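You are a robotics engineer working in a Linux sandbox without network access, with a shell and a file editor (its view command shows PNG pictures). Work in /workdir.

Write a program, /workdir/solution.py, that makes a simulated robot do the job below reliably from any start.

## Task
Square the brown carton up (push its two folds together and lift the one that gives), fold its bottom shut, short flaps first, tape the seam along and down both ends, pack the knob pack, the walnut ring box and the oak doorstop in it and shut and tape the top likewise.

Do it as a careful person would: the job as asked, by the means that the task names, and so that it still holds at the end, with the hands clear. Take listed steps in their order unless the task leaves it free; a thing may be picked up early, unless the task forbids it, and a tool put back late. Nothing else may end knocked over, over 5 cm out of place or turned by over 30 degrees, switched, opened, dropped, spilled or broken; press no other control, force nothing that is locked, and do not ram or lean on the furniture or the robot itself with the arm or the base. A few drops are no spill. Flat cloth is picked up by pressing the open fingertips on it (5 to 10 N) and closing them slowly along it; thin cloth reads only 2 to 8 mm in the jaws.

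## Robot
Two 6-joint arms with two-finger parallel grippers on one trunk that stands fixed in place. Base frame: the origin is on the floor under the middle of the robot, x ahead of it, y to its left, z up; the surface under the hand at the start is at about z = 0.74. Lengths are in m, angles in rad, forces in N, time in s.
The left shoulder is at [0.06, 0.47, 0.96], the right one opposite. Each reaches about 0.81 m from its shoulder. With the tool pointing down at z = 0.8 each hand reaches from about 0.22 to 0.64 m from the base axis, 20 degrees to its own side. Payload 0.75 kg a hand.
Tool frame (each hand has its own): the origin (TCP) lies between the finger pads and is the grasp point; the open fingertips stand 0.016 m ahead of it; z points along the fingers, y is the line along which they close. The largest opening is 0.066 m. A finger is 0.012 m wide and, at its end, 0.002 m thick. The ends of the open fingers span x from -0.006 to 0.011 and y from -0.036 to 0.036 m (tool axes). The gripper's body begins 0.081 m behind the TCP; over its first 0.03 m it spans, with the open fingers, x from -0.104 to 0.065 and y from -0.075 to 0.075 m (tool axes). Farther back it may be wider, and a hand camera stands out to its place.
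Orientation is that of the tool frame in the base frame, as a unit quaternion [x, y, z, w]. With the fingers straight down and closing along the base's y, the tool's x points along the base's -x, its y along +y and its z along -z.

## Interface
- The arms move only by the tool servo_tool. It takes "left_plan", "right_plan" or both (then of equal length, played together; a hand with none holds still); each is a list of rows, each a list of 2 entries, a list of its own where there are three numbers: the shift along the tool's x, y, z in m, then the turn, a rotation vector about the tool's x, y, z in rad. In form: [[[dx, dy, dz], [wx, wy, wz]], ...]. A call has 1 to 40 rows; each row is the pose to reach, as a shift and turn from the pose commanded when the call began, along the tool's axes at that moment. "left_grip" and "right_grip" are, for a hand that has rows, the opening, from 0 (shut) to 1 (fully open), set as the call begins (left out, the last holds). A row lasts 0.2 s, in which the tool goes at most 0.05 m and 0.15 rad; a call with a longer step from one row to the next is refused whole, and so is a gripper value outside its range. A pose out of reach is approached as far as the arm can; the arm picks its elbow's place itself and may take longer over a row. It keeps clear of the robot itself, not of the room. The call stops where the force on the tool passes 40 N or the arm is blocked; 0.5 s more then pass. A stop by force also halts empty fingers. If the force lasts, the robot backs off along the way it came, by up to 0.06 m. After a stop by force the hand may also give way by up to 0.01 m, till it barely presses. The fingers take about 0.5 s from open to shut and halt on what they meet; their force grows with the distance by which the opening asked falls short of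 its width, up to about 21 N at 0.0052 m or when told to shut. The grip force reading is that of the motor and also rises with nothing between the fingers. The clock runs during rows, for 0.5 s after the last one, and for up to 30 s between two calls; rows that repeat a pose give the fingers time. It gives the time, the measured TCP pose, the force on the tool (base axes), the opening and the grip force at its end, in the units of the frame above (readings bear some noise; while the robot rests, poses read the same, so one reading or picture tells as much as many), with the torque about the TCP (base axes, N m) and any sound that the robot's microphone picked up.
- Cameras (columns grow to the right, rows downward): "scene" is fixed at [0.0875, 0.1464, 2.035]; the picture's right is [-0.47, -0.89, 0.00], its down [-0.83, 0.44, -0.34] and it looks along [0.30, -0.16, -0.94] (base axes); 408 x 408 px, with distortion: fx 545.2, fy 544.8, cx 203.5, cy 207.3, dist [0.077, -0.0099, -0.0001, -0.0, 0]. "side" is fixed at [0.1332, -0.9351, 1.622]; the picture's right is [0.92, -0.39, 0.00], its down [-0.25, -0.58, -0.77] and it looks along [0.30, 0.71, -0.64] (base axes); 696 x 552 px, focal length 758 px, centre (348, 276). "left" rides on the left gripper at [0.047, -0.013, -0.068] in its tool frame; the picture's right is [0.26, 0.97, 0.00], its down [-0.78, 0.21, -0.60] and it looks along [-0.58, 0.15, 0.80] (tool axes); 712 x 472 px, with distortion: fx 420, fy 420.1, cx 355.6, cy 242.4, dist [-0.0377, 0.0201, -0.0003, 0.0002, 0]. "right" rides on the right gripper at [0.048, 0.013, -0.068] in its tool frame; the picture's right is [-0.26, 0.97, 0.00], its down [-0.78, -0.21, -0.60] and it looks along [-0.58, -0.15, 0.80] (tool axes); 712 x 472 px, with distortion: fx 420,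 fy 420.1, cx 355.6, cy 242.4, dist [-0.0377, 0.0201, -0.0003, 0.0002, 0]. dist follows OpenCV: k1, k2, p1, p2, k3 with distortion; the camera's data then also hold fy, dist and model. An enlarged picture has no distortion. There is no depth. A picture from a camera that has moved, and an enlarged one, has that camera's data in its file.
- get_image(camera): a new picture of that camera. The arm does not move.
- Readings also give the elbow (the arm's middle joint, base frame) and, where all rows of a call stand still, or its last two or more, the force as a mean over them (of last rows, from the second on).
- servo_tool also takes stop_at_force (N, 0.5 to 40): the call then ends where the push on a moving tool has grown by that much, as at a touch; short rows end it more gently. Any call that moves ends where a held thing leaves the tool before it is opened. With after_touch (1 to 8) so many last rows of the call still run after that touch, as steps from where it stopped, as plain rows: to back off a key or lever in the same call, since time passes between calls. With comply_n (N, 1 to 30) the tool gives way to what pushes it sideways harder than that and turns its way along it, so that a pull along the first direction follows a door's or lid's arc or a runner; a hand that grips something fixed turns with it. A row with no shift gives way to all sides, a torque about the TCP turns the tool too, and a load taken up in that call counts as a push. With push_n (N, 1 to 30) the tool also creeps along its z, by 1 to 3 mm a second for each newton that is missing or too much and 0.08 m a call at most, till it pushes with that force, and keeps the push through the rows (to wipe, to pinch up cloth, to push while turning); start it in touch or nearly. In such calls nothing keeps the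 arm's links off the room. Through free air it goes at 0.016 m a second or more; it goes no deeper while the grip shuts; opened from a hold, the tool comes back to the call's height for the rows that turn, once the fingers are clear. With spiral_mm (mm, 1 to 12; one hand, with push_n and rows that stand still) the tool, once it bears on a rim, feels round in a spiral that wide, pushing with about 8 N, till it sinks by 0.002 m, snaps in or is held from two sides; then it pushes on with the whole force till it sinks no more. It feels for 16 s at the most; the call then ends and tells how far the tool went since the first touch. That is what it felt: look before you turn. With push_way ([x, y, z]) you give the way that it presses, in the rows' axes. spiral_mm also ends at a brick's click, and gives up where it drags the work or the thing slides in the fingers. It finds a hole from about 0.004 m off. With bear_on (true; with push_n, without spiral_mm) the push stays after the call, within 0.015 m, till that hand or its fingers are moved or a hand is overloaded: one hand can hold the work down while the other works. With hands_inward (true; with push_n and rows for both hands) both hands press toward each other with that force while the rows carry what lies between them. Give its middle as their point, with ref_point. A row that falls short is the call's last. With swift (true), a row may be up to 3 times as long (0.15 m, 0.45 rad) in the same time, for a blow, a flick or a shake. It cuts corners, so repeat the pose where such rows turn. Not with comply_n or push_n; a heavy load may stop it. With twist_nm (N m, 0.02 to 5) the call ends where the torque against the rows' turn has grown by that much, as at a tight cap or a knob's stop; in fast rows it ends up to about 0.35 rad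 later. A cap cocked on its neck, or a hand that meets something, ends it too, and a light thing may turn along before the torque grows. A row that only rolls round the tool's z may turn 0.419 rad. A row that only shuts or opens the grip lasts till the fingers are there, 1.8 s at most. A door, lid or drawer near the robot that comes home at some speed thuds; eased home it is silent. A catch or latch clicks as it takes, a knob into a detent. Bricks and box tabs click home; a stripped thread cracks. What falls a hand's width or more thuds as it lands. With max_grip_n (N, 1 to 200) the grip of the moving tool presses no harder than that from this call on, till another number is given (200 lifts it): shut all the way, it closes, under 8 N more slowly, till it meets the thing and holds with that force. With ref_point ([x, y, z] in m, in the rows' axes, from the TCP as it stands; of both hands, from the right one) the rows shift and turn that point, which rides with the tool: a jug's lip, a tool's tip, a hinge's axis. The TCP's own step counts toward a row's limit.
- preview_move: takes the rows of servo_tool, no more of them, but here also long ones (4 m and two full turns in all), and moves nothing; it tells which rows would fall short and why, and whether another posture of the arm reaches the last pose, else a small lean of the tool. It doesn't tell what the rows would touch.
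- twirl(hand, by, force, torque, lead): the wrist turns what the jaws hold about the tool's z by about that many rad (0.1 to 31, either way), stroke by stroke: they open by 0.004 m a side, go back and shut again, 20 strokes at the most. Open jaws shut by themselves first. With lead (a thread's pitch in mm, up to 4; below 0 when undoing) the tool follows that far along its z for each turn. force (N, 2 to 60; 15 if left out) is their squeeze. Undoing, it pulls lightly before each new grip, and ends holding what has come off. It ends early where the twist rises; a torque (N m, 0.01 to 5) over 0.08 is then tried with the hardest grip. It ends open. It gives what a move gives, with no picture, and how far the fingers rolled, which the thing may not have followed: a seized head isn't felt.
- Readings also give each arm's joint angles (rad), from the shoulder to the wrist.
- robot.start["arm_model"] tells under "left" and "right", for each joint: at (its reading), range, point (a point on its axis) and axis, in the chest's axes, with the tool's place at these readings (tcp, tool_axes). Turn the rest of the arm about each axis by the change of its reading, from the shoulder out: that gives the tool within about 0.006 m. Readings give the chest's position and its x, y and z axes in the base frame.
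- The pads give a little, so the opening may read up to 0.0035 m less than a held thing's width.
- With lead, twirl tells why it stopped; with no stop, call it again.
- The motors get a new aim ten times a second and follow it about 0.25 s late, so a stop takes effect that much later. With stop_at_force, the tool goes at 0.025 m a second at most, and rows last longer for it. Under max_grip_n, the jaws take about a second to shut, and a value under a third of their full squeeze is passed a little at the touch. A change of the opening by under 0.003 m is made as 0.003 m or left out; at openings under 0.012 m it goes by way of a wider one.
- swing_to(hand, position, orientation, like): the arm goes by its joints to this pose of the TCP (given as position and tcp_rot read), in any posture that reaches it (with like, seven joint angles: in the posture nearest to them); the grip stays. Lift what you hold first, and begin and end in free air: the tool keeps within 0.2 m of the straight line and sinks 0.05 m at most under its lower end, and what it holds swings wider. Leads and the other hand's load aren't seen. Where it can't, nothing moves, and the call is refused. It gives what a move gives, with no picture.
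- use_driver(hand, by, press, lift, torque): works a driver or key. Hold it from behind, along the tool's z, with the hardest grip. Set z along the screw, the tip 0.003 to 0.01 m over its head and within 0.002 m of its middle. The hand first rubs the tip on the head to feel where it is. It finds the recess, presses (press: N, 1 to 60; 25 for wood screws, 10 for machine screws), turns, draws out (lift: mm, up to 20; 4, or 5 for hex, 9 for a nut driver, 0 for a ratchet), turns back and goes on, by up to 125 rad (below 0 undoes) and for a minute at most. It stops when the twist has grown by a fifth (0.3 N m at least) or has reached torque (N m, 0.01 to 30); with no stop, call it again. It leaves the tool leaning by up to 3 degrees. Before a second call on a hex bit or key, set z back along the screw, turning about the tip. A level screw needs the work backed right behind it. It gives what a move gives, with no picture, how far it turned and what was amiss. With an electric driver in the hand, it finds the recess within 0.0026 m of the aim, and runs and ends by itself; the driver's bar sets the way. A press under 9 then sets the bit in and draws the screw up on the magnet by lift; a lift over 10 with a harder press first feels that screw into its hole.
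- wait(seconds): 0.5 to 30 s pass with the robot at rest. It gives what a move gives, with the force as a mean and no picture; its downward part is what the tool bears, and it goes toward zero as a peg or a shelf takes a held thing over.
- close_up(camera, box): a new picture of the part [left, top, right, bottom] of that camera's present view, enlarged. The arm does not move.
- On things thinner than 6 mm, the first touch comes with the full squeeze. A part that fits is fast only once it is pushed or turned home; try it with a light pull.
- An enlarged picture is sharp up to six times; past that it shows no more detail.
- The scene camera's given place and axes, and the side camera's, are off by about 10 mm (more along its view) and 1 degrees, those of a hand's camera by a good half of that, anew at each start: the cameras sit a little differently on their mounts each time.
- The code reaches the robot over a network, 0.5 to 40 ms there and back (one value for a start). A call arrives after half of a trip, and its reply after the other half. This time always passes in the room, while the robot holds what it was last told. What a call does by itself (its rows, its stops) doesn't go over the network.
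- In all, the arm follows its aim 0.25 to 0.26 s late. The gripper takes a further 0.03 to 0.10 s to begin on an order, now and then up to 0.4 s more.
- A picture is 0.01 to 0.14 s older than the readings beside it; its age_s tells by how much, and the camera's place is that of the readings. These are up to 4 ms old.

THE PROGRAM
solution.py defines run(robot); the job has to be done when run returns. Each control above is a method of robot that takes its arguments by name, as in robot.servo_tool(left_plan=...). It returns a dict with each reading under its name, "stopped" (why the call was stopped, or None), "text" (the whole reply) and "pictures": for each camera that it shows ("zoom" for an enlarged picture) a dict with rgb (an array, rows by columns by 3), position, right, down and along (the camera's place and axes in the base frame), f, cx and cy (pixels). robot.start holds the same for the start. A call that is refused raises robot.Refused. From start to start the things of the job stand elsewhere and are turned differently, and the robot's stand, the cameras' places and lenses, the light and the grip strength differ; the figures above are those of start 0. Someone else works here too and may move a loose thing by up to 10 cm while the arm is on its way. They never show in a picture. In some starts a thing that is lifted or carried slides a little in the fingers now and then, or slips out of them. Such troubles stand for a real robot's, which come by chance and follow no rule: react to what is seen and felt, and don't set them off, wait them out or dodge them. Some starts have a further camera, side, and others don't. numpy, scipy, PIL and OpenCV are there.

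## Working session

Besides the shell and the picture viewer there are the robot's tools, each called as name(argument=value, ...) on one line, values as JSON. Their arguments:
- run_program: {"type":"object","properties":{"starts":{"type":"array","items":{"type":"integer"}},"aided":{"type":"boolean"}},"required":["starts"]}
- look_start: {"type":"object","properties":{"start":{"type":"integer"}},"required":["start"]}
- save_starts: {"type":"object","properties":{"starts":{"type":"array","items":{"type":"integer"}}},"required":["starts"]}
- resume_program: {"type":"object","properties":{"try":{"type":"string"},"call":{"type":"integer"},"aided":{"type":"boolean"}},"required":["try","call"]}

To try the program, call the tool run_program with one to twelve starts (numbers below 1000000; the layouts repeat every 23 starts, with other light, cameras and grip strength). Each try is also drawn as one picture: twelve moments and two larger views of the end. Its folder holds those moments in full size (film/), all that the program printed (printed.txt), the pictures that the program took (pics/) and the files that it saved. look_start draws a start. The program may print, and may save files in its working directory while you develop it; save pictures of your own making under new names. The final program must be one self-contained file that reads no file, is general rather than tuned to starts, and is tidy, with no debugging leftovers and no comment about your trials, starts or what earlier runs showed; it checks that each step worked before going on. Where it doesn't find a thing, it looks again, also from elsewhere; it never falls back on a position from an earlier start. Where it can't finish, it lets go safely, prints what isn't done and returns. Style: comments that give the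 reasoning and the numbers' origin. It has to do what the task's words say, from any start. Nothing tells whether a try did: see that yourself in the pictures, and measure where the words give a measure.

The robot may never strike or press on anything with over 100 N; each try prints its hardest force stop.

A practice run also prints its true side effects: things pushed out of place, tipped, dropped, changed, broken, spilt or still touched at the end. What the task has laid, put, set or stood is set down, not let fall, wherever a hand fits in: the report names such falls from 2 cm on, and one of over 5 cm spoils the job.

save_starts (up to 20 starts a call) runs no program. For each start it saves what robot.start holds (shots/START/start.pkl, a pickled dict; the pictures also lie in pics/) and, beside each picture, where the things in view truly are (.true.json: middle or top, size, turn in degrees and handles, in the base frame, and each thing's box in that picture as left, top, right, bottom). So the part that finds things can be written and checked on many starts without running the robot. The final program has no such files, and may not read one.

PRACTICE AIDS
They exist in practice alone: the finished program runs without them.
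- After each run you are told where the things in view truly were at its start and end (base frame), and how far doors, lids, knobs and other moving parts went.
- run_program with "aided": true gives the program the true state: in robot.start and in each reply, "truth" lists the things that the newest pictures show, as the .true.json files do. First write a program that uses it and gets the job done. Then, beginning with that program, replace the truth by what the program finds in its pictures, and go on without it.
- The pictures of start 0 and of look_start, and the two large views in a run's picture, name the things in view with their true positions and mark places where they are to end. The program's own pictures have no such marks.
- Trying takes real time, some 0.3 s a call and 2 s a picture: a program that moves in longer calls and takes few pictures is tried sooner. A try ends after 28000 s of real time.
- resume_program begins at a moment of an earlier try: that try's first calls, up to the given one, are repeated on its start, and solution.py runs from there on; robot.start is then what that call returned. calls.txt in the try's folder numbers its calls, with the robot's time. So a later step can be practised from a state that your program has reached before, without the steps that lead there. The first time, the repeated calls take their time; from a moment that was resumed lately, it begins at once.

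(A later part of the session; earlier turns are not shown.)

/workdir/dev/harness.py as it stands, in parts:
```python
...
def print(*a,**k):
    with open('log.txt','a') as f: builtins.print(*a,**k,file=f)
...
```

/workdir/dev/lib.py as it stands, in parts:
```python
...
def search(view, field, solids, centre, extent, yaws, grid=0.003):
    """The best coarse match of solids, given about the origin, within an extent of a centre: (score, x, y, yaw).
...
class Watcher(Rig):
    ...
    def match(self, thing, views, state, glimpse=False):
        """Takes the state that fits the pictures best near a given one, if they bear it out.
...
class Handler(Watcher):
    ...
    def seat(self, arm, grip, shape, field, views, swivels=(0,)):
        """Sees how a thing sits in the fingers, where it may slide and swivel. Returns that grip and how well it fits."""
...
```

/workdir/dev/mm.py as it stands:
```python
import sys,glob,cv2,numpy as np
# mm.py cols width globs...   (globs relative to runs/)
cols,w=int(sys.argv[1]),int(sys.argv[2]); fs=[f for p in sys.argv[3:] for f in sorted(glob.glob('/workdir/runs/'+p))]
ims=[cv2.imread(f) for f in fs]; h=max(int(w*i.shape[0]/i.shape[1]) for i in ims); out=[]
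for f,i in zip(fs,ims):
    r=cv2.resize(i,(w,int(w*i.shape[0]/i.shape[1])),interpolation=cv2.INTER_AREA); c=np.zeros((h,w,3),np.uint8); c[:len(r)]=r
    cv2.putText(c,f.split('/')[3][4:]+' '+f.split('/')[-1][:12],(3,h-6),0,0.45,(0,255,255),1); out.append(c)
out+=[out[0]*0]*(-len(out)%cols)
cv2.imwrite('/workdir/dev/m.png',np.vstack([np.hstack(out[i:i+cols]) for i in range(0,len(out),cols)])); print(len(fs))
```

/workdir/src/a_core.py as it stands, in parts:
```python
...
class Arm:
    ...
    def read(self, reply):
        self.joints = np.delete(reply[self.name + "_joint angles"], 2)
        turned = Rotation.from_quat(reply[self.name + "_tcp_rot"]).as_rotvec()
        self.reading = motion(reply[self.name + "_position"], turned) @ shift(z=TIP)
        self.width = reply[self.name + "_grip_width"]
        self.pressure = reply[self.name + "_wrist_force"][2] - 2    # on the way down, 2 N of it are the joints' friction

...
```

```bash
cd /workdir; cat dev/harness.py | head -120; cat dev/slide.py; python3 dev/slide.py 094
```

```text
# ================= development harness (not part of the final program) =================
import pickle, os, time, traceback
np.set_printoptions(precision=4, suppress=True, linewidth=200)
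import sys,types
def _reg():
    m=types.ModuleType(__name__); m.__dict__.update(globals()); sys.modules[__name__]=m
class Spy:
    def __init__(s,r,n=0): s.r=r; s.n=n; s.start=r.start; s.Refused=r.Refused; s.last=r.start; s.T={}; s.note(r.start); s.g=None
    def note(s,r):
        s.last=r
        for t in r.get('truth',[]): s.T[t['name']]=dict(t,n=s.n)
    def __getattr__(s,name):
        def f(**k):
            r=getattr(s.r,name)(**k); s.n+=1; _trace(s,name,k,r); s.note(r)
            if r.get('stopped'): print(s.n,'STOP',r['stopped'][:110])
            if r.get('sound'): print(s.n,'SOUND',r['sound'])
            return r
        return f
    def car(s,tag=''):
        T={t['name'].replace('brown carton','').strip():t for t in s.last.get('truth',[]) if 'brown carton' in t['name']}
        c=T.get(''); w=T.get('left wall') or T.get('right wall') or {}
        print(s.n,tag,':',*((*np.int32(np.round(np.array(c['centre'])*1e3)),int(c['yaw']),c['tilt']) if c else ()),'W',w.get('now'),' '.join(''.join(x[0] for x in n.split()[:2])+f"{t['now']:.0f}" for n,t in sorted(T.items(),key=lambda a:a[0].split()[1:]+[a[0]]) if 'flap' in n and abs(t['now'])>2),end='')
def dump(obj,f):
    _reg(); r=obj.robot; obj.robot=None
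    try: pickle.dump(obj,open(f,'wb'))
    finally: obj.robot=r
def load(f,robot=None):
    _reg(); o=pickle.load(open(f,'rb')); o.robot=robot; return o
_play=Mover.play
def _dplay(s,postures,**k):
    n0=s.robot.n
    try: _play(s,postures,**k)
    except Failed as e:
        print(s.robot.n,'PLAY',str(e)[:130])
        if 'row' in str(e) and 'force' not in str(e):
            for a,P in postures.items():
                P=np.array(P); i=np.argmin([distance(a.nominal(q),a.reading)[1]+5*distance(a.nominal(q),a.reading)[0] for q in P]); print('   ',a.name,i,len(P),'plan',P[i],'read',a.joints)
        raise
Mover.play=_dplay
QUIET=False
def _note(s,thing,views,state,support,in_sight):
    R=s.robot; n={'carton':'brown carton','tape gun':'red tape gun'}.get(thing.name,thing.name); t=R.T.get(n)
    if not(QUIET and support>=.8 and in_sight>=.35): print(R.n,'see',thing.name[:6],np.round(state[:2]*1e3).astype(int),np.round(state[2:]).astype(int),'%.2f %.2f'%(support,in_sight),'|',t and (t['centre'][:2],t['yaw']) if t and t['n']>=R.n-1 else '')
    for i,v in enumerate(views):
        im=np.uint8(np.clip(v.rgb,0,255)).copy()
        for q in thing.solids(state): cv2.polylines(im,[cv2.convexHull(np.int32(v.project(q)*16))],True,(0,255,0) if support>=.7 and in_sight>=.25 else (255,0,0),1,cv2.LINE_AA,4)
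        cv2.putText(im,f'{R.n} {support:.2f}',(4,22),0,0.8,(0,0,255),2); cv2.imwrite(f'see_{R.n:03d}_{i}.jpg',im[...,::-1])
Watcher.note=_note
def _dbg(s,*a):
    R=s.robot
    if isinstance(a[0],str) and a[0]=='seat':
        print(R.n,'hold',a[0][:4],np.r_[a[1][:3]*1e3,np.degrees(a[1][3:])].round().astype(int),'%.2f'%a[2],['%.3f'%h.width for h in s.arms]); return
    if R.aided and not any(t["name"]=="brown carton" for t in R.last.get("truth",[])): R.get_image(camera="scene")
    R.car(' '.join(str(np.round(x).astype(int) if isinstance(x,list) else x) for x in a if isinstance(x,(str,int,float)) or isinstance(x,list) and len(x)==3))
    for h in s.arms: print(' |',h.name[0],*((h.goal-h.pose)[:3,3]*1e3).round().astype(int),'w%.0f'%(h.width*1e3),end='')
    print()
Job.debug=_dbg
def begin(robot,res=None):
    R=Spy(robot,res[1] if res else 0); R.aided='truth' in robot.start
    R.g=load(f'/workdir/runs/{res[0]}/at_{res[1]}.pkl',R) if res else Job(R)
    return R.g
def mark(g,tag):
    print('==',tag,g.robot.n); dump(g,f'at_{g.robot.n}.pkl')
SHOT=[0]
def shot(g,tag,point=None,size=0.4,side=True,hand=None):
    """debug pictures: scene zoom and side zoom about a point"""
    R=g.robot; point=np.array(point if point is not None else (*g.carton.state[:2],0.84)); ims=[]
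    ims.append(g.zoom(point,size).rgb)
    if side and 'side' in R.start['pictures']:
        v=View(R.start['pictures']['side'],np.eye(4)); h=size/2/v.pixel_size(point); u,w=np.clip(v.project(point),h,v.size-h)
        ims.append(R.close_up(camera='side',box=[int(u-h),int(w-h),int(u+h),int(w+h)])['pictures']['zoom']['rgb'])
    if hand: ims.append(R.get_image(camera=hand)['pictures'][hand]['rgb'])
    for i,im in enumerate(ims):
        im=np.uint8(np.clip(im,0,255)).copy(); cv2.putText(im,f'{R.n} {tag}',(4,26),0,0.9,(255,0,0),2); cv2.imwrite(f'shot_{R.n:03d}_{i}.jpg',im[...,::-1])
def guarded(f):
    def run(robot):
        try: f(robot)
        except Exception:
            t=traceback.format_exc().splitlines(); print('\n'.join([l.strip()[20:] for l in t if l.strip().startswith('File')][-5:]+t[-1:]))
        robot.close_up(camera='scene',box=[0,0,20,20])
    return run
TRACE=[False]
_play2=Mover.play
def _tplay(s,postures,**k):
    try: _play2(s,postures,**k)
    finally:
        if TRACE[0]:
            L=s.robot.last
            print(s.robot.n,*[f"{h.name[0]} {(h.pose[:3,3]*1e3).round().astype(int)} c{((h.command-h.reading)[:3,3]*1e3).round().astype(int)} F{np.round(L[h.name+'_wrist_force']).astype(int)}".replace('  ',' ').replace('[ ','[') for h in postures])
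Mover.play=_tplay
_dbg0=Job.debug
def _dbg2(s,*a):
    if isinstance(a[0],str) and a[0]=='tape':
        print(s.robot.n,'tape %.2f'%a[1],np.round(np.array(a[2])*1e3))
        for i,v in enumerate(a[3]): cv2.imwrite(f'tape_{s.robot.n:04d}_{i}.jpg',np.uint8(np.clip(v.rgb,0,255))[...,::-1])
    elif VERB[0] or (isinstance(a[0],str) and a[0] in KEY): _dbg0(s,*a)
VERB=[True]; KEY=set()
Job.debug=_dbg2
def flow(g,first=0,last=99,tries=4):
    steps=[("cal",g.calibrate),("survey",g.survey),("square",g.square_up),("stand",g.stand_up),("bottom",g.shut),("over",g.turn_over)]+[(n,partial(lambda n:g.pack(next(i for i in g.items if n in i.name)),n)) for n in("knob","doorstop","ring")]+[("top",g.shut)]
    for name,step in steps[first:last]:
        if not any(g.succeeds(step) for _ in range(tries)): print('NOT DONE',name); return
        mark(g,name)
import builtins
def print(*a,**k):
    with open('log.txt','a') as f: builtins.print(*a,**k,file=f)
_succ=Job.succeeds
def _dsucc(s,step,*a):
    def wrapped(*a):
        try: step(*a)
        except Exception as e:
            t=traceback.extract_tb(e.__traceback__); print(s.robot.n,'FAIL','>'.join(f.name for f in t[1:] if f.name[0] not in '_<' and f.name not in('play','move','stay'))[:110],':',str(e)[:100])
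            try: shot(s,'fail',size=0.6,side=False)
            except Exception: pass
            raise
    return _succ(s,wrapped,*a)
Job.succeeds=_dsucc
_lg=Job.let_go
import sys,re,glob,numpy as np
for d in sorted(sum((glob.glob(f'/workdir/runs/{p}*') for p in sys.argv[1:]),[])):
    out=[];p0=None
    for l in open(d+'/log.txt'):
        m=re.match(r'(\d+) (held|roll \[.*?\]) : (-?\d+) (-?\d+) (\d+) (-?\d+) (-?\d+).*\| r (-?\d+) (-?\d+) (-?\d+) w(\d+)',l)
        if ' hold seat' in l and "'0.02" in l[-12:] and p0 is not None: out.append(l.split('seat')[1].split(']')[0].replace('  ',' ')+']')
        if m:
            p=np.array([int(m[3]),int(m[4])])
            if m[2]=='held':
                if out: print(d[-11:],*out)
                p0=p; out=[m[1],'z'+m[5]]
            else:
                out.append('%d'%np.dot(p-p0,[-.809,.588])+('!'*(int(m[11])>23)))
        if re.match(r'\d+ tape ',l): out.append(l.split('tape')[1].strip())
    print(d[-11:],*out)
094_start14 274 z854  [ 5 1 1 0 -1 0] 0 0 0 0 0 0 0 0 0 0 0 0! 0! 0 1.00 [ 5. 40.]
094_start14 373 z854  [ 5 0 2 1 -1 1] 0 0 0 0 0 0 0 0 0 0 0 0! 0! 0 1.00 [ 5. 40.]
094_start16 336 z854  [1 0 3 0 1 0] 0 0 0 0 0 0 0 0 0 0 0 0 0 0 1.00 [60. 60.]
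094_start16 663 z790  [-1 0 4 0 3 0] 0 0 0 0 0 0 0 0 0 0 0 0 0 0 1.00 [70. 70.]
094_start20 296 z854  [ 3 0 0 0 -4 -1] 0 0 0 0 0 0 0 0 0 0 0 0 0 0 1.00 [ 5. 60.]
094_start20 399 z854  [ 5 1 1 0 -1 0] 0 0 0 0 0 0 0 0 0 0 0 -1 -1 -1 1.00 [55. 60.]
094_start20 760 z790  [4 1 0 0 0 0] 0 0 0 0 0 0 0 0 0 0 0 0 0 0 1.00 [70. 70.]
094_start21 316 z854  [ 3 1 0 -1 3 -1] 0 0 0 0 0 0 0 0 0 0 0 0 0 0 1.00 [25. 60.]
094_start21 419 z854  [ 4 1 0 -1 1 -1] 0 0 0 0 0 0 0 0 0 0 0 0 0 0 1.00 [60. 60.]
094_start21 719 z790  [ 5 1 0 -1 2 -1] 0 0 0 0 0 0 0 0 0 0 0 0 0 0 1.00 [70. 70.]
094_start22 362 z854  [6 0 3 1 0 0] 0 0 0 0 0 0 0 0 0 0 0 0 0 0 1.00 [60. 55.]
094_start22 665 z790  [12 0 10 0 -8 0] 0 0 0 0 0 0 0 0 0 0 0 0 0 0 1.00 [70. 70.]
094_start23 309 z854  [5 0 1 1 1 1] 0 0 0 0 0 0 0 0 0 0 0 0 0 0 1.00 [60. 55.]
094_start23 603 z790  [ 7 -1 1 6 -1 6] -1 -1 -1 -1 -1 -1 0 0 0 0 0 -2 -2 -2 0.93 [35. 70.]
094_start24 343 z854  [ 1 0 3 -1 -2 0] 0 0 0 0 0 0 0 0 0 0 0 0 0 0 1.00 [25. 40.]
094_start24 452 z854  [ 3 0 5 -1 -1 0] 0 0 0 0 0 0 0 0 0 0 0 0 0 0 1.00 [25. 40.]
094_start25 325 z854  [ 4 0 3 -1 0 -1] 0 0 0 0 0 0 0 0 0 0 0 -11 -11 -11 1.00 [40. 40.]
094_start25 623 z790  [ 4 0 1 0 1 -2] 0 0 0 0 0 0 1 1 1 1 1 1 1 1 1.00 [70. 45.]
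094_start26 316 z854  [ 4 0 1 0 0 -1] 0 0 0 0 0 0 0 0 0 0 0 -13 -12 -13 1.00 [60. 40.]
094_start26 622 z790  [ 1 0 -1 0 1 0] 0 0 0 0 0 0 0 0 0 0 0 0 0 0 1.00 [70. 70.]
094_start27 309 z854  [ 1 1 4 0 -1 0] 0 0 0 0 0 0 0 0 0 0 0 0 0 0 1.00 [60. 40.]
094_start27 663 z790  [3 1 1 0 0 0] 0 0 0 0 0 0 0 0 0 0 0 0 0 0 1.00 [70. 70.]
094_start28 401 z854  [ 1 -2 3 4 -2 3] 0 0 0 0 0 0 0 0 0 0 0 0 0 0 1.00 [ 5. 40.]
094_start28 500 z854  [ 2 -1 5 0 -3 0] 0 0 0 0 0 0 0 0 0 0 0 0 0 0 1.00 [ 5. 40.]
094_start28 602 z854
/094_start7
```

```bash
cd /workdir; python3 dev/mm.py 4 500 'runs/094_start14/tape_0348_[12].jpg' 'runs/094_start24/tape_0428_[12].jpg' 'runs/094_start28/tape_0472_[12].jpg' 'runs/094_start21/tape_0392_[12].jpg'; sed -n '120,200p' dev/harness.py; awk '$1>=296 && $1<=335' runs/094_start14/trace.txt | cut -c1-170
```

```text
_lg=Job.let_go
def _dlg(s):
    try: _lg(s)
    except Exception as e:
        print(s.robot.n,'FAIL let_go','>'.join(f.name for f in traceback.extract_tb(e.__traceback__)[1:] if f.name[0] not in '_<')[:80],str(e)[:100]); raise
Job.let_go=_dlg
def _trace(s,name,k,r):
    g=getattr(s,'g',None)
    with open('trace.txt','a') as f:
        fr=[x.name for x in traceback.extract_stack()[::-1] if x.name not in('play','move','stay','_dplay','_tplay','f','_trace','<dictcomp>','<genexpr>')][:2]
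        o=[str(s.n),name[:5],'<'.join(fr)]
        if g and name=='servo_tool':
            for h in g.arms:
                if h.name+'_plan' in k:
                    j=np.delete(r[h.name+'_joint angles'],2); p=h.actual(j)[:3,3]
                    o.append(f"{h.name[0]} {(p*1e3).round().astype(int)} c{((place(h.command@shift(z=-TIP)@motion(*k[h.name+'_plan'][-1]),(0,0,TIP))-h.nominal(j)[:3,3])*1e3).round().astype(int)} F{np.round(r[h.name+'_wrist_force']).astype(int)} w{r[h.name+'_grip_width']*1e3:.0f}")
        for t in r.get('truth',[]):
            if t['name'] in('brown carton','knob pack','walnut ring box','oak doorstop','red tape gun'):
                old=s.T.get(t['name']); c=np.array(t['centre'])
                if old is None or norm(c-old['centre'])>0.008: o.append(f"[{t['name'].split()[-1]} {(c*1e3).round().astype(int)} {t['yaw']:.0f} t{t.get('tilt',0):.0f}]")
        builtins.print(' '.join(' '.join(o).split()).replace('[ ','['),file=f)
296 servo settle<roll r [626 -206 944] c[4 -1 22] F[-4 0 -3] w22 [gun [587 -201 907] 146 t88]
297 servo settle<roll r [630 -205 961] c[4 -1 23] F[-12 -1 -3] w22 [gun [591 -200 924] 146 t88]
298 servo settle<roll r [631 -205 964] c[5 0 23] F[-12 -1 -4] w22
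299 servo settle<roll r [626 -205 921] c[2 6 31] F[8 -1 -6] w22 [gun [586 -200 883] 146 t87]
300 servo settle<roll r [623 -201 919] c[1 5 39] F[13 2 -6] w22
301 servo settle<roll r [623 -201 920] c[1 6 40] F[6 1 -7] w22
302 servo settle<roll r [623 -201 920] c[1 6 40] F[6 1 -8] w22
303 servo settle<roll r [623 -201 920] c[1 6 40] F[6 1 -7] w22
304 servo roll<lay_tape r [605 -198 939] c[-11 24 40] F[5 -3 -7] w22 [gun [568 -192 899] 144 t87]
305 servo settle<roll r [604 -182 1011] c[-3 5 40] F[1 0 -7] w22 [gun [573 -183 967] 147 t87]
306 servo settle<roll r [604 -182 1014] c[-4 4 37] F[7 1 -4] w22
307 close zoom<close_view
308 servo settle<roll r [557 -149 1061] c[-5 3 32] F[10 3 -2] w22 [gun [536 -156 1012] 146 t88]
309 servo roll<lay_tape r [490 -103 1087] c[-11 8 13] F[7 1 3] w22 [gun [482 -117 1036] 142 t90]
310 servo settle<lay_tape l [341 -41 911] c[0 -6 26] F[1 0 -2] w66
311 servo settle<lay_tape l [340 -42 928] c[1 -5 26] F[0 1 -2] w66
312 servo lay_tape<shut l [373 4 930] c[4 0 24] F[1 -1 -2] w66
313 servo press<lay_tape l [373 5 907] c[-1 7 -16] F[2 -2 14] w66
314 servo press<lay_tape l [374 5 907] c[-2 8 -21] F[4 -3 18] w66
315 servo press<lay_tape l [375 4 907] c[-3 9 -26] F[1 0 18] w66
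316 servo press<lay_tape l [376 3 906] c[-4 11 -29] F[2 -1 21] w66
317 servo roll<lay_tape r [396 -41 1106] c[-23 14 9] F[5 -3 4] w23 [gun [404 -67 1062] -36 t90]
318 servo roll<lay_tape r [232 70 1090] c[1 2 22] F[0 -8 -6] w22 [gun [252 36 1055] -38 t88]
319 servo settle<roll r [201 104 1089] c[0 0 23] F[0 -9 -6] w22 [gun [229 66 1068] -36 t89]
320 servo settle<roll r [202 103 1077] c[2 -3 29] F[-1 7 -2] w22 [gun [230 65 1057] -36 t88]
321 servo settle<roll r [202 103 1075] c[3 -5 32] F[-1 8 -4] w22
322 servo settle<roll r [202 102 1076] c[4 -6 36] F[-1 9 -4] w22
323 servo settle<roll r [202 102 1078] c[5 -6 34] F[0 7 -4] w22
324 servo settle<roll r [163 127 1046] c[-1 0 23] F[2 -10 -6] w22 [gun [194 86 1036] -36 t88]
325 servo settle<roll r [160 130 1038] c[-1 0 25] F[2 -8 -6] w22 [gun [191 90 1029] -36 t88]
326 servo settle<roll r [151 137 999] c[-2 1 21] F[1 -6 -3] w22 [gun [183 96 993] -35 t88]
327 servo settle<roll r [147 137 994] c[-2 1 21] F[1 -5 -3] w22
328 servo roll<lay_tape r [164 114 972] c[20 -3 17] F[-4 3 -2] w24 [gun [196 73 958] -34 t91]
329 servo roll<lay_tape r [147 138 1019] c[6 -2 39] F[0 3 -6] w24 [gun [173 99 993] -38 t89]
330 servo roll<lay_tape r [331 23 1184] c[-1 -9 30] F[3 7 -1] w22 [gun [337 2 1135] 29 t91]
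331 servo roll<lay_tape r [354 7 1186] c[-2 -9 33] F[2 5 -2] w22 [gun [358 -13 1136] 125 t91]
332 servo rise<shut l [377 5 982] c[0 -2 27] F[1 -1 -4] w66
333 servo swing<park l [302 460 1100] c[0 2 2] F[2 0 2] w66
334 servo swing<approach r [514 -370 1016] c[2 -1 10] F[-1 0 -2] w22 [gun [520 -332 982] 50 t51]
335 servo swing<approach r [493 -456 983] c[2 0 10] F[1 0 -4] w22 [gun [519 -432 947] 17 t57]Traceback (most recent call last):
  File "/workdir/dev/mm.py", line 4, in <module>
    ims=[cv2.imread(f) for f in fs]; h=max(int(w*i.shape[0]/i.shape[1]) for i in ims); out=[]
                                       ~~~^^^^^^^^^^^^^^^^^^^^^^^^^^^^^^^^^^^^^^^^^^^
ValueError: max() iterable argument is empty
```

View /workdir/dev/m.png

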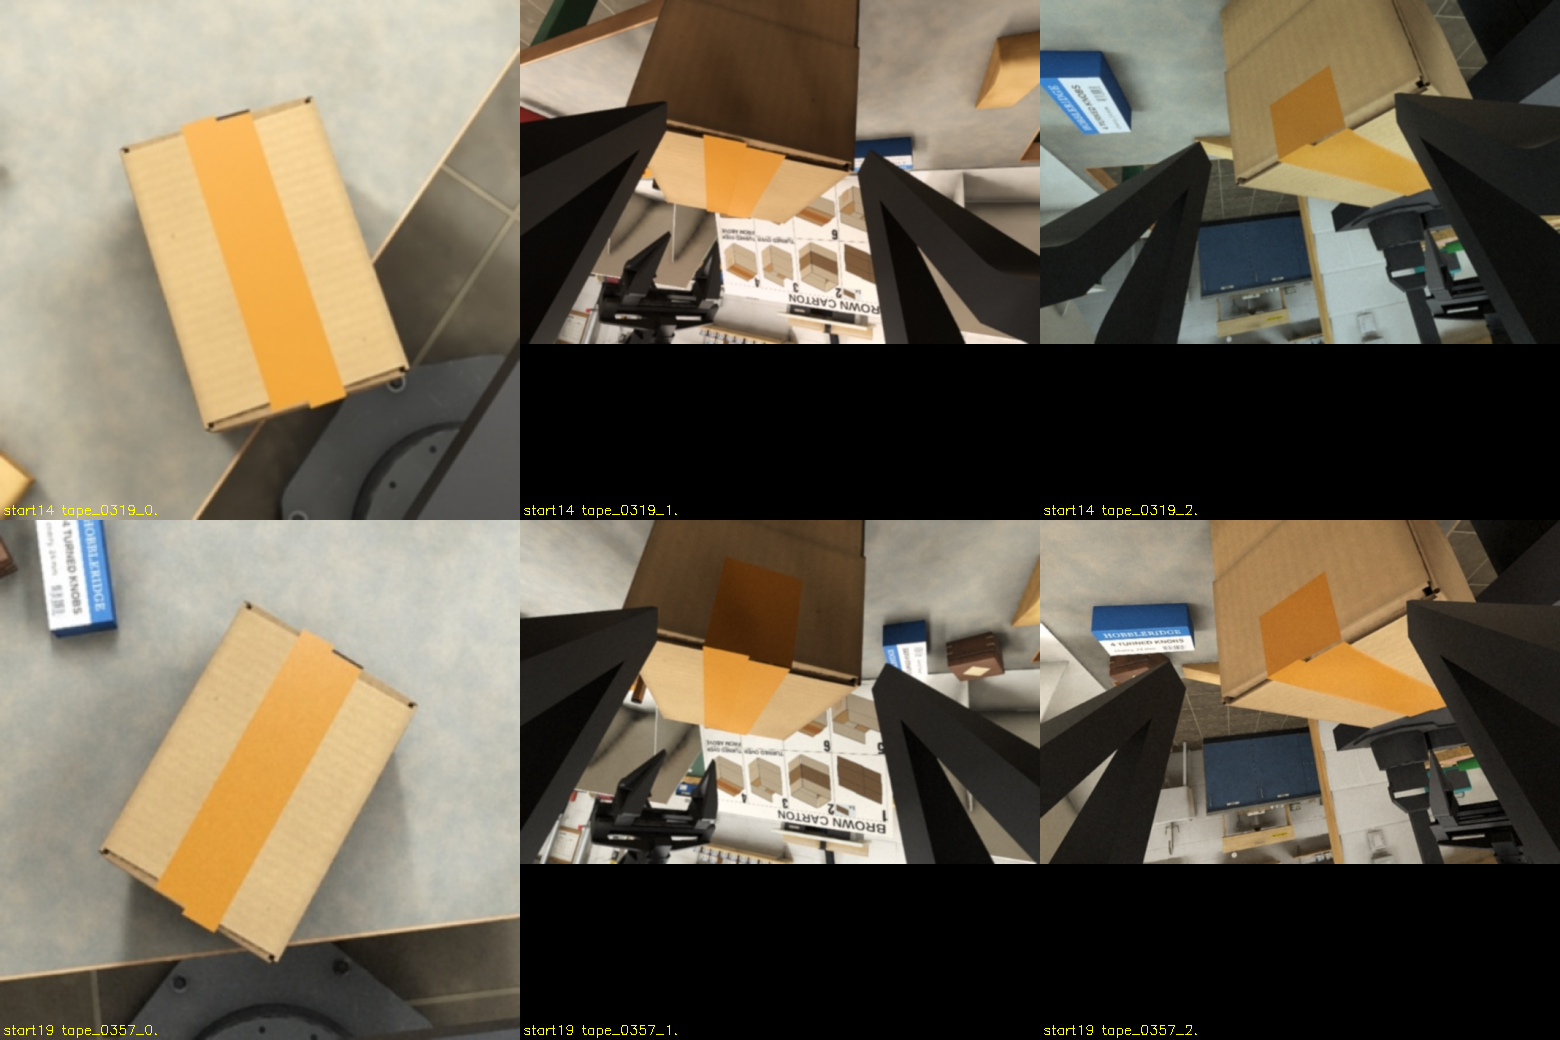

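```bash
cd /workdir; cat dev/mm.py; python3 dev/mm.py 4 400 '094_start14/tape_0348_[12].jpg' '094_start24/tape_0428_[12].jpg' '094_start28/tape_0472_[12].jpg' '094_start21/tape_0392_[12].jpg' '094_start20/tape_0371_[12].jpg' '094_start25/tape_0402_[12].jpg'
for r in 094_start14 094_start24 094_start28 094_start20 094_start16 094_start26; do echo $r; grep -E "^[0-9]+ roll \[ *-(75|122) +-(45|18)" runs/$r/log.txt | head -4 | cut -c1-150; done
```

```text
import sys,glob,cv2,numpy as np
# mm.py cols width globs...   (globs relative to runs/)
cols,w=int(sys.argv[1]),int(sys.argv[2]); fs=[f for p in sys.argv[3:] for f in sorted(glob.glob('/workdir/runs/'+p))]
ims=[cv2.imread(f) for f in fs]; h=max(int(w*i.shape[0]/i.shape[1]) for i in ims); out=[]
for f,i in zip(fs,ims):
    r=cv2.resize(i,(w,int(w*i.shape[0]/i.shape[1])),interpolation=cv2.INTER_AREA); c=np.zeros((h,w,3),np.uint8); c[:len(r)]=r
    cv2.putText(c,f.split('/')[3][4:]+' '+f.split('/')[-1][:12],(3,h-6),0,0.45,(0,255,255),1); out.append(c)
out+=[out[0]*0]*(-len(out)%cols)
cv2.imwrite('/workdir/dev/m.png',np.vstack([np.hstack(out[i:i+cols]) for i in range(0,len(out),cols)])); print(len(fs))
12
094_start14
327 roll [-122  -18   64] : 319 -92 854 -36 90 W 88.1 bb90 fb90 lb90 rb90 | l 7 6 0 w66 | r -2 -5 1 w22
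328 roll [-75 -45  64] : 319 -92 854 -36 90 W 88.1 bb90 fb90 lb90 rb90 | l 7 6 0 w66 | r 18 -9 -3 w24
426 roll [-122  -18   64] : 319 -93 854 -36 90 W 88.0 bb90 fb90 lb90 rb90 | l 3 5 -1 w66 | r -3 -5 -2 w22
427 roll [-75 -45  64] : 319 -93 854 -36 90 W 88.0 bb90 fb90 lb90 rb90 | l 3 5 -1 w66 | r 19 -9 -3 w24
094_start24
395 roll [-122  -18   64] : 316 -91 854 -35 90 W 88.4 bb90 fb90 lb91 rb90 | l 7 3 -1 w66 | r -4 -4 -1 w22
396 roll [-75 -45  64] : 316 -91 854 -35 90 W 88.4 bb90 fb90 lb90 rb90 | l 7 3 -1 w66 | r 21 -10 -3 w23
500 roll [-122  -18   64] : 316 -92 854 -36 90 W 88.4 bb90 fb90 lb91 rb90 | l 2 4 -1 w66 | r -4 -5 1 w22
501 roll [-75 -45  64] : 316 -92 854 -36 90 W 88.4 bb90 fb90 lb91 rb90 | l 2 4 -1 w66 | r 19 -11 -5 w23
094_start28
451 roll [-122  -18   64] : 320 -96 854 -35 90 W 87.0 bb90 fb90 lb90 rb90 | l -8 1 0 w66 | r -5 -4 1 w22
452 roll [-75 -45  64] : 320 -96 854 -35 90 W 87.0 bb90 fb90 lb90 rb90 | l -8 1 0 w66 | r 20 -10 0 w23
554 roll [-122  -18   64] : 320 -99 854 -34 90 W 87.0 bb90 fb90 lb90 rb90 | l 1 7 0 w66 | r -4 -3 0 w22
555 roll [-75 -45  64] : 320 -99 854 -34 90 W 87.0 bb90 fb90 lb90 rb90 | l 1 7 0 w66 | r 23 -8 -5 w23
094_start20
350 roll [-122  -18   64] : 326 -88 854 -38 90 W 89.6 bb91 fb90 lb92 rb93 | l 9 8 0 w66 | r -3 -4 -1 w22
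351 roll [-75 -45  64] : 326 -88 854 -38 90 W 89.6 bb91 fb90 lb92 rb93 | l 10 8 0 w66 | r 27 -9 4 w23
449 roll [-122  -18   64] : 325 -88 854 -38 90 W 89.5 bb90 fb90 lb92 rb92 | l 4 3 0 w66 | r -4 -4 -2 w22
450 roll [-75 -45  64] : 326 -90 854 -38 90 W 89.5 bb90 fb90 lb92 rb92 | l 4 3 0 w66 | r 25 -10 -1 w22
094_start16
394 roll [-122  -18   64] : 316 -85 854 -37 90 W 88.3 bb90 fb90 lb92 rb93 | l 8 7 -1 w66 | r -3 -4 3 w22
395 roll [-75 -45  64] : 316 -85 854 -37 90 W 88.3 bb90 fb90 lb92 rb93 | l 8 7 -1 w66 | r 27 -11 -4 w22
716 roll [-122  -18   64] : 324 -90 790 146 90 W 88.2 bb90 lb90 rb90 bt90 ft90 lt91 rt92 | l 5 5 1 w66 | r -2 -6 0 w22
717 roll [-75 -45  64] : 324 -90 790 146 90 W 88.2 bb90 lb90 rb90 bt90 ft90 lt91 rt92 | l 5 5 1 w66 | r 25 -15 -7 w22
094_start26
369 roll [-122  -18   64] : 320 -92 854 -34 90 W 87.0 bb90 fb90 lb90 rb90 ft3 | l -9 -8 -1 w65 | r -4 -3 3 w22
370 roll [-75 -45  64] : 328 -102 858 -30 92 W 87.0 bb90 fb90 lb90 rb90 | l -10 -7 -1 w65 | r 19 -8 -6 w22
676 roll [-122  -18   64] : 330 -94 790 147 90 W 87.4 bb90 fb90 lb90 bt90 ft90 lt90 rt90 | l -10 -6 1 w66 | r -4 -6 1 w22
677 roll [-75 -45  64] : 330 -94 790 147 90 W 87.4 bb90 fb90 lb90 bt90 ft90 lt90 rt90 | l -10 -6 1 w66 | r 23 -13 -7 w22
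```

View /workdir/dev/m.png

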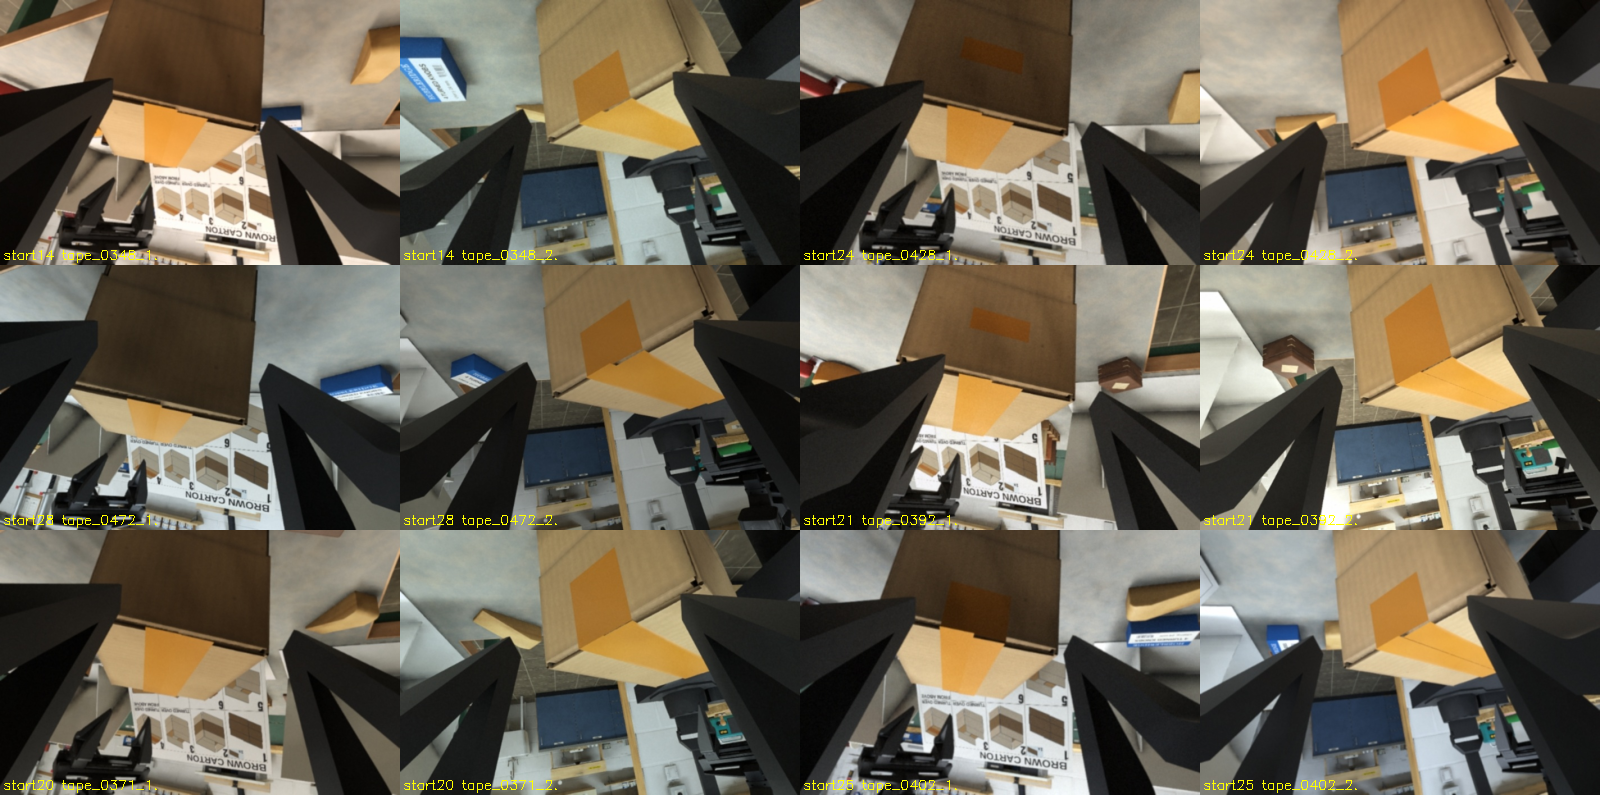

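```bash
cd /workdir; cat > dev/near.py <<'EOF'
import sys,re,glob,numpy as np
u=np.array([.809,-.588,0])
for d in sorted(sum((glob.glob(f'/workdir/runs/{p}*') for p in sys.argv[1:]),[])):
    T={};G={};g=None
    for l in open(d+'/trace.txt'):
        n=int(l.split()[0]); m=re.search(r' r \[(.*?)\] c\[(.*?)\] F\[(.*?)\] w(\d+)',l); mg=re.search(r'\[gun \[(.*?)\] (-?\d+) t(\d+)',l)
        if m: T[n]=[np.array(x.split(),float) for x in m.groups()]
        if mg and m: g=np.array(mg[1].split(),float)-T[n][0]
        G[n]=g
    L=open(d+'/log.txt').read().splitlines(); out=None
    for l in L:
        if ' hold seat' in l and "'0.02" in l[-12:]: seat=l.split('seat')[1].split(']')[0].split('[')[1].split()
        m=re.match(r'(\d+) roll \[ *-75 +-45 +\d+\] : (-?\d+) (-?\d+) (\d+)',l)
        if m:
            n=int(m[1]); a,b=T[n-1],T[n]
            out=f"{d[-11:]:>11} {'B' if int(m[4])>820 else 'T'} sw{seat[4]:>3} adv{(b[0]-a[0])@u:3.0f} dz{(b[0]-a[0])[2]:4.0f} lead{(b[1]-a[1])@u:3.0f} F{(b[2]-a[2])@u:4.0f} Fz{(b[2]-a[2])[2]:3.0f} w{b[3][0]:.0f} drop{(G[n]-G[n-1])[2]:3.0f}"
        if re.match(r'\d+ tape ',l) and out: print(out,l.split('tape')[1][6:]); out=None
EOF
python3 dev/near.py 093 094 | sort -k2,2 -s
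```

```text
093_start10 B sw -1 adv 22 dz -29 lead 26 F -18 Fz  1 w22 drop -4 [60. 60.]
093_start11 B sw  0 adv 21 dz -23 lead 26 F  -9 Fz  2 w22 drop -5 [60. 55.]
093_start12 B sw  1 adv 22 dz -26 lead 26 F -13 Fz  2 w22 drop -4 [55. 40.]
093_start14 B sw-14 adv -9 dz -68 lead 22 F -19 Fz  1 w23 drop  6 [ 5. 40.]
093_start15 B sw-14 adv -9 dz -68 lead 20 F -14 Fz  2 w23 drop  5 [60. 55.]
093_start17 B sw -3 adv 48 dz -29 lead -1 F  -4 Fz -1 w22 drop -1 [60. 40.]
093_start19 B sw -1 adv 22 dz -25 lead 26 F -10 Fz  1 w22 drop -5 [60. 35.]
/093_start4 B sw  0 adv 23 dz -24 lead 25 F -14 Fz  2 w22 drop -2 [55. 40.]
/093_start8 B sw  2 adv 21 dz -20 lead 25 F -12 Fz  4 w22 drop -5 [60. 60.]
/093_start9 B sw  2 adv 22 dz -25 lead 24 F  -8 Fz  1 w22 drop -4 [60. 55.]
094_start14 B sw -1 adv 27 dz -22 lead 20 F  -9 Fz  1 w24 drop -8 [ 5. 40.]
094_start14 B sw -1 adv 26 dz -26 lead 20 F  -5 Fz  0 w24 drop-10 [ 5. 40.]
094_start16 B sw  1 adv 18 dz -20 lead 29 F  -5 Fz  0 w22 drop -4 [60. 60.]
094_start20 B sw -4 adv 15 dz -40 lead 27 F -10 Fz  0 w23 drop -5 [ 5. 60.]
094_start20 B sw -1 adv 21 dz -27 lead 26 F  -8 Fz -1 w22 drop -5 [55. 60.]
094_start21 B sw  3 adv 25 dz -24 lead 22 F -12 Fz  2 w23 drop -7 [25. 60.]
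094_start21 B sw  1 adv 25 dz -27 lead 22 F  -8 Fz  1 w23 drop -5 [60. 60.]
094_start22 B sw  0 adv 19 dz -24 lead 28 F  -7 Fz -1 w22 drop -4 [60. 55.]
094_start23 B sw  1 adv 20 dz -23 lead 27 F -16 Fz  2 w22 drop -4 [60. 55.]
094_start24 B sw -2 adv 24 dz -25 lead 23 F -10 Fz  1 w23 drop -6 [25. 40.]
094_start24 B sw -1 adv 24 dz -21 lead 23 F -14 Fz  4 w23 drop -6 [25. 40.]
094_start25 B sw  0 adv 23 dz -20 lead 24 F -12 Fz  2 w22 drop -2 [40. 40.]
094_start26 B sw  0 adv 25 dz -19 lead 23 F -11 Fz  2 w22 drop -2 [60. 40.]
094_start27 B sw -1 adv 22 dz -25 lead 27 F  -5 Fz  1 w22 drop -4 [60. 40.]
094_start28 B sw -2 adv 24 dz -26 lead 24 F -10 Fz  2 w23 drop -6 [ 5. 40.]
094_start28 B sw -3 adv 22 dz -22 lead 25 F  -4 Fz  0 w23 drop -4 [ 5. 40.]
093_start10 T sw  0 adv 20 dz -17 lead 27 F -12 Fz  1 w23 drop -7 [70. 70.]
093_start11 T sw -1 adv 22 dz -19 lead 24 F -13 Fz  1 w22 drop -4 [70. 70.]
093_start12 T sw -8 adv 23 dz -24 lead 23 F  -5 Fz  1 w22 drop -4 [70. 70.]
093_start15 T sw-14 adv -2 dz -58 lead 21 F  -6 Fz  1 w23 drop  4 [70. 70.]
093_start17 T sw -5 adv 22 dz -27 lead 20 F  -9 Fz  2 w23 drop -6 [70. 70.]
093_start19 T sw  2 adv 24 dz -19 lead 23 F -10 Fz  1 w22 drop -5 [70. 70.]
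/093_start4 T sw  1 adv 21 dz -22 lead 26 F  -5 Fz  1 w22 drop -3 [70. 70.]
/093_start8 T sw  1 adv 21 dz -20 lead 26 F -10 Fz  1 w22 drop -5 [70. 70.]
/093_start9 T sw  2 adv 22 dz -18 lead 24 F -14 Fz  1 w23 drop -6 [70. 70.]
094_start16 T sw  3 adv 20 dz -20 lead 26 F -14 Fz  2 w22 drop -3 [70. 70.]
094_start20 T sw  0 adv 20 dz -17 lead 27 F -13 Fz  1 w22 drop -4 [70. 70.]
094_start21 T sw  2 adv 26 dz -20 lead 22 F -10 Fz  1 w22 drop -6 [70. 70.]
094_start22 T sw -8 adv 18 dz -26 lead 25 F -13 Fz  1 w22 drop -3 [70. 70.]
094_start23 T sw -1 adv 19 dz -21 lead 29 F -14 Fz  2 w22 drop -5 [35. 70.]
094_start25 T sw  1 adv 20 dz -17 lead 26 F -12 Fz  2 w22 drop -5 [70. 45.]
094_start26 T sw  1 adv 19 dz -17 lead 28 F -12 Fz  1 w22 drop -5 [70. 70.]
094_start27 T sw  0 adv 21 dz -19 lead 27 F -14 Fz -1 w23 drop -7 [70. 70.]
```

```bash
cd /workdir; cat src/i_flaps.py; awk '$1>=355 && $1<=372' runs/094_start26/trace.txt | cut -c1-170;  grep -E "^3(6[0-9]|7[0-2]) roll" runs/094_start26/log.txt | cut -c1-150
```

```text
# ------------------------------------------------------------------------------------------- flaps

TAPE_YAW = -36      # with the seam at this slant, the right arm gets the tape gun round both ends


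def on_flap(angle, radius, gap):
    """A point outside a flap that is folded by an angle: how far inward of its crease, and how far above."""
    return radius * sin(angle) - gap * cos(angle), radius * cos(angle) + gap * sin(angle)


class Folder(Turner):
    """Folds the upper flaps.

    The fingertips hardly slide on card, so they follow the flaps' arcs. At first they also draw toward the
    creases, which holds the carton down; else it would slide aside and let one flap fold before the other.
    """

    def fold_along(self, angles, hands, force):
        """Folds in small stages with the force that the creases take, so that the light carton is not pushed aside."""
        for before, angle in itertools.pairwise(angles):
            ahead = {arm: (hands(angle + 1)[arm] - pose)[:3, 3] for arm, pose in hands(angle).items()}
            self.settle(together([hands(a) for a in np.linspace(before, angle, 4)]), within=0.004, step=0.008,
                        push={arm: force * way / norm(way) for arm, way in ahead.items()})
            self.debug(angle)
            if any((arm.goal - arm.pose)[:3, 3] @ way / norm(way) > 0.008 for arm, way in ahead.items()):
                raise Failed("the flaps jam")

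    def fold_short_flaps(self):
        """Creases both short flaps far inward and holds them there, so that they stay about level by themselves.

        A flap springs back by a little less than half, and the long flaps pass over the short ones from 82 degrees on.
        """
        def tips(inward, up, lean=25):
            return {arm: self.carton.facing(-90) @ turn_z(90) @ shift(0, arm.side * (HALF_LENGTH - inward), self.rim + up)
                    @ arm.leaning(lean, 0) @ shift(x=-0.0035) for arm in self.arms}

        def hands(angle):
            inward, up = on_flap(angle, np.interp(angle, (0, 50), (0.056, 0.042)), 0.004)
            return tips(inward, up - BOARD, np.interp(angle, (100, 140), (25, 10)))

        def plan():
            self.turn_by_flap(on_table(*WORK, -90), slack=2.0)
            return together([tips(-0.05, 0.10), tips(-0.02, 0.053), hands(90), hands(155)])

        self.close_in(self.carton, plan, grip=0.0)
        self.settle(tips(-0.02, 0.053), within=0.003)
        self.fold_along((0, 15, 35, 60, 85, 110, 135), hands, 3.5)
        self.move(together([hands(145), hands(155)]), step=0.008, push={arm: arm.force for arm in self.arms})
        self.debug(155)
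        self.robot.wait(seconds=20)
        self.move(together([tips(0.03, -0.03, 15), tips(0.036, 0.05), tips(0, 0.10)]), step=0.012)
        before = self.carton.pose
        self.expect(before, self.rim, short=85)
        self.find_standing()
        self.debug("creased")
        if distance(before, self.carton.pose)[0] > 0.02:
            raise Failed("the carton slid aside as the short flaps were folded")

    def on_long_flap(self, arm, inward, up, lean=None):
        """A hand with its fingertips on its long flap; the shut right one faces the gap of the open left one.

        The right arm comes square to the seam, so it has to lean less, and the other way up, to stay within its wrist's range.
        """
        attitude = arm.leaning(lean or 45, 90) if arm is self.left else arm.leaning(28, -90)
        return (self.carton.facing(TAPE_YAW) @ shift(-0.01, arm.side * (HALF_WIDTH - inward), self.rim + up)
                @ attitude @ shift(x=-0.0035))

    def fold_long_flaps(self):
        """Folds both long flaps; then the left hand reaches over the seam and holds both, which frees the right."""
        left, right, hand = self.left, self.right, self.on_long_flap

        def hands(angle, gap=0.005):
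            return {arm: hand(arm, *on_flap(angle, np.interp(angle, (0, 45), (0.056, 0.046)), gap)) for arm in self.arms}

        def plan():
            (self.turn_by_walls if self.flaps[2] else self.turn_by_flap)(on_table(*WORK - 0.008, TAPE_YAW))
            return together([{arm: hand(arm, -0.06, 0.10) for arm in self.arms}, hands(0), hands(90)])

        self.close_in(self.carton, plan, grip={left: 1.0, right: 0.0})
        angles = (28, 45) if self.flaps[2] else (0, 12, 28, 45)
        self.settle(hands(angles[0], gap=0.027), within=0.003)
        self.fold_along(angles, hands, 5.5)
        self.flaps = self.flaps[:2] + (65, 65)      # from now on they are shut, or sprung back to about 50 degrees
        self.fold_along((45, 62, 78), hands, 5.5)
        self.move(hands(90), step=0.008, push={arm: (0, 0, -7) for arm in self.arms})
        self.carton.state[4:] = 90
        self.glance(self.carton)
        self.debug("shut")
        self.settle({left: [hand(left, 0.05, 0.021, 55), hand(left, 0.082, 0.021, 58)]}, 0.006, LEVEL, step=0.008)
        self.press({left: hand(left, 0.082, 0.006, 58)}, 20, step=0.008)
        left.busy = True
        self.move({right: hand(right, 0.0, 0.10)})
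        self.park(right)
        self.debug("held")
        if abs(left.pose[2, 3] - TABLE - self.rim - 0.006) > 0.007 or not self.glance(self.carton, glimpse=True):
            raise Failed("the long flaps do not lie flat")
355 servo lay_tape<shut l [392 17 928] c[4 -1 26] F[0 -1 -3] w66
356 servo press<lay_tape l [390 19 906] c[1 6 -17] F[0 2 16] w65
357 servo press<lay_tape l [390 18 906] c[1 8 -21] F[1 2 20] w65
358 servo roll<lay_tape r [374 -25 1101] c[-4 0 11] F[2 1 2] w22 [gun [381 -44 1055] 169 t89]
359 servo roll<lay_tape r [256 53 1099] c[-4 2 9] F[0 -6 0] w22 [gun [279 22 1065] -37 t89]
360 servo settle<roll r [190 99 1087] c[1 2 22] F[1 -9 -7] w22 [gun [221 63 1067] -38 t88]
361 servo settle<roll r [194 102 1086] c[5 -1 18] F[0 3 -2] w22
362 servo settle<roll r [198 100 1074] c[6 -3 25] F[0 6 -3] w22 [gun [229 64 1054] -37 t87]
363 servo settle<roll r [199 99 1074] c[4 -3 31] F[0 0 -6] w22
364 servo settle<roll r [200 99 1081] c[4 -1 28] F[0 -6 -7] w22 [gun [230 63 1062] -37 t87]
365 servo settle<roll r [159 127 1044] c[0 2 23] F[1 -10 -6] w22 [gun [192 89 1035] -37 t88]
366 servo settle<roll r [155 129 1040] c[0 1 22] F[1 -8 -4] w22
367 servo settle<roll r [145 137 1001] c[0 1 17] F[1 0 -3] w22 [gun [180 100 997] -36 t88]
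368 servo settle<roll r [144 133 991] c[-1 1 23] F[-1 5 -3] w22 [gun [178 96 987] -36 t88]
369 servo settle<roll r [144 134 992] c[-2 3 24] F[2 -8 -4] w22
370 servo roll<lay_tape r [159 112 973] c[22 -3 16] F[-4 3 -2] w22 [carton [328 -102 858] -30 t92] [gun [194 76 967] -34 t88]
371 servo roll<lay_tape r [143 137 1018] c[6 -2 41] F[0 1 -7] w22 [gun [174 100 999] -38 t86]
372 servo roll<lay_tape r [328 24 1184] c[-1 -9 31] F[3 8 0] w22 [gun [337 1 1140] -105 t86]
364 roll [-100   24   45] : 320 -92 854 -34 90 W 87.0 bb90 fb90 lb90 rb90 ft3 | l -9 -8 -1 w65 | r -4 -6 -1 w22
366 roll [-122   10   58] : 320 -92 854 -34 90 W 87.0 bb90 fb90 lb90 rb90 ft3 | l -9 -8 -1 w65 | r -5 -5 -1 w22
369 roll [-122  -18   64] : 320 -92 854 -34 90 W 87.0 bb90 fb90 lb90 rb90 ft3 | l -9 -8 -1 w65 | r -4 -3 3 w22
370 roll [-75 -45  64] : 328 -102 858 -30 92 W 87.0 bb90 fb90 lb90 rb90 | l -10 -7 -1 w65 | r 19 -8 -6 w22
371 roll [-160  -20   45] : 327 -102 858 -30 92 W 87.0 bb90 fb90 lb90 rb90 | l -9 -7 -1 w65 | r 3 -10 19 w22
```

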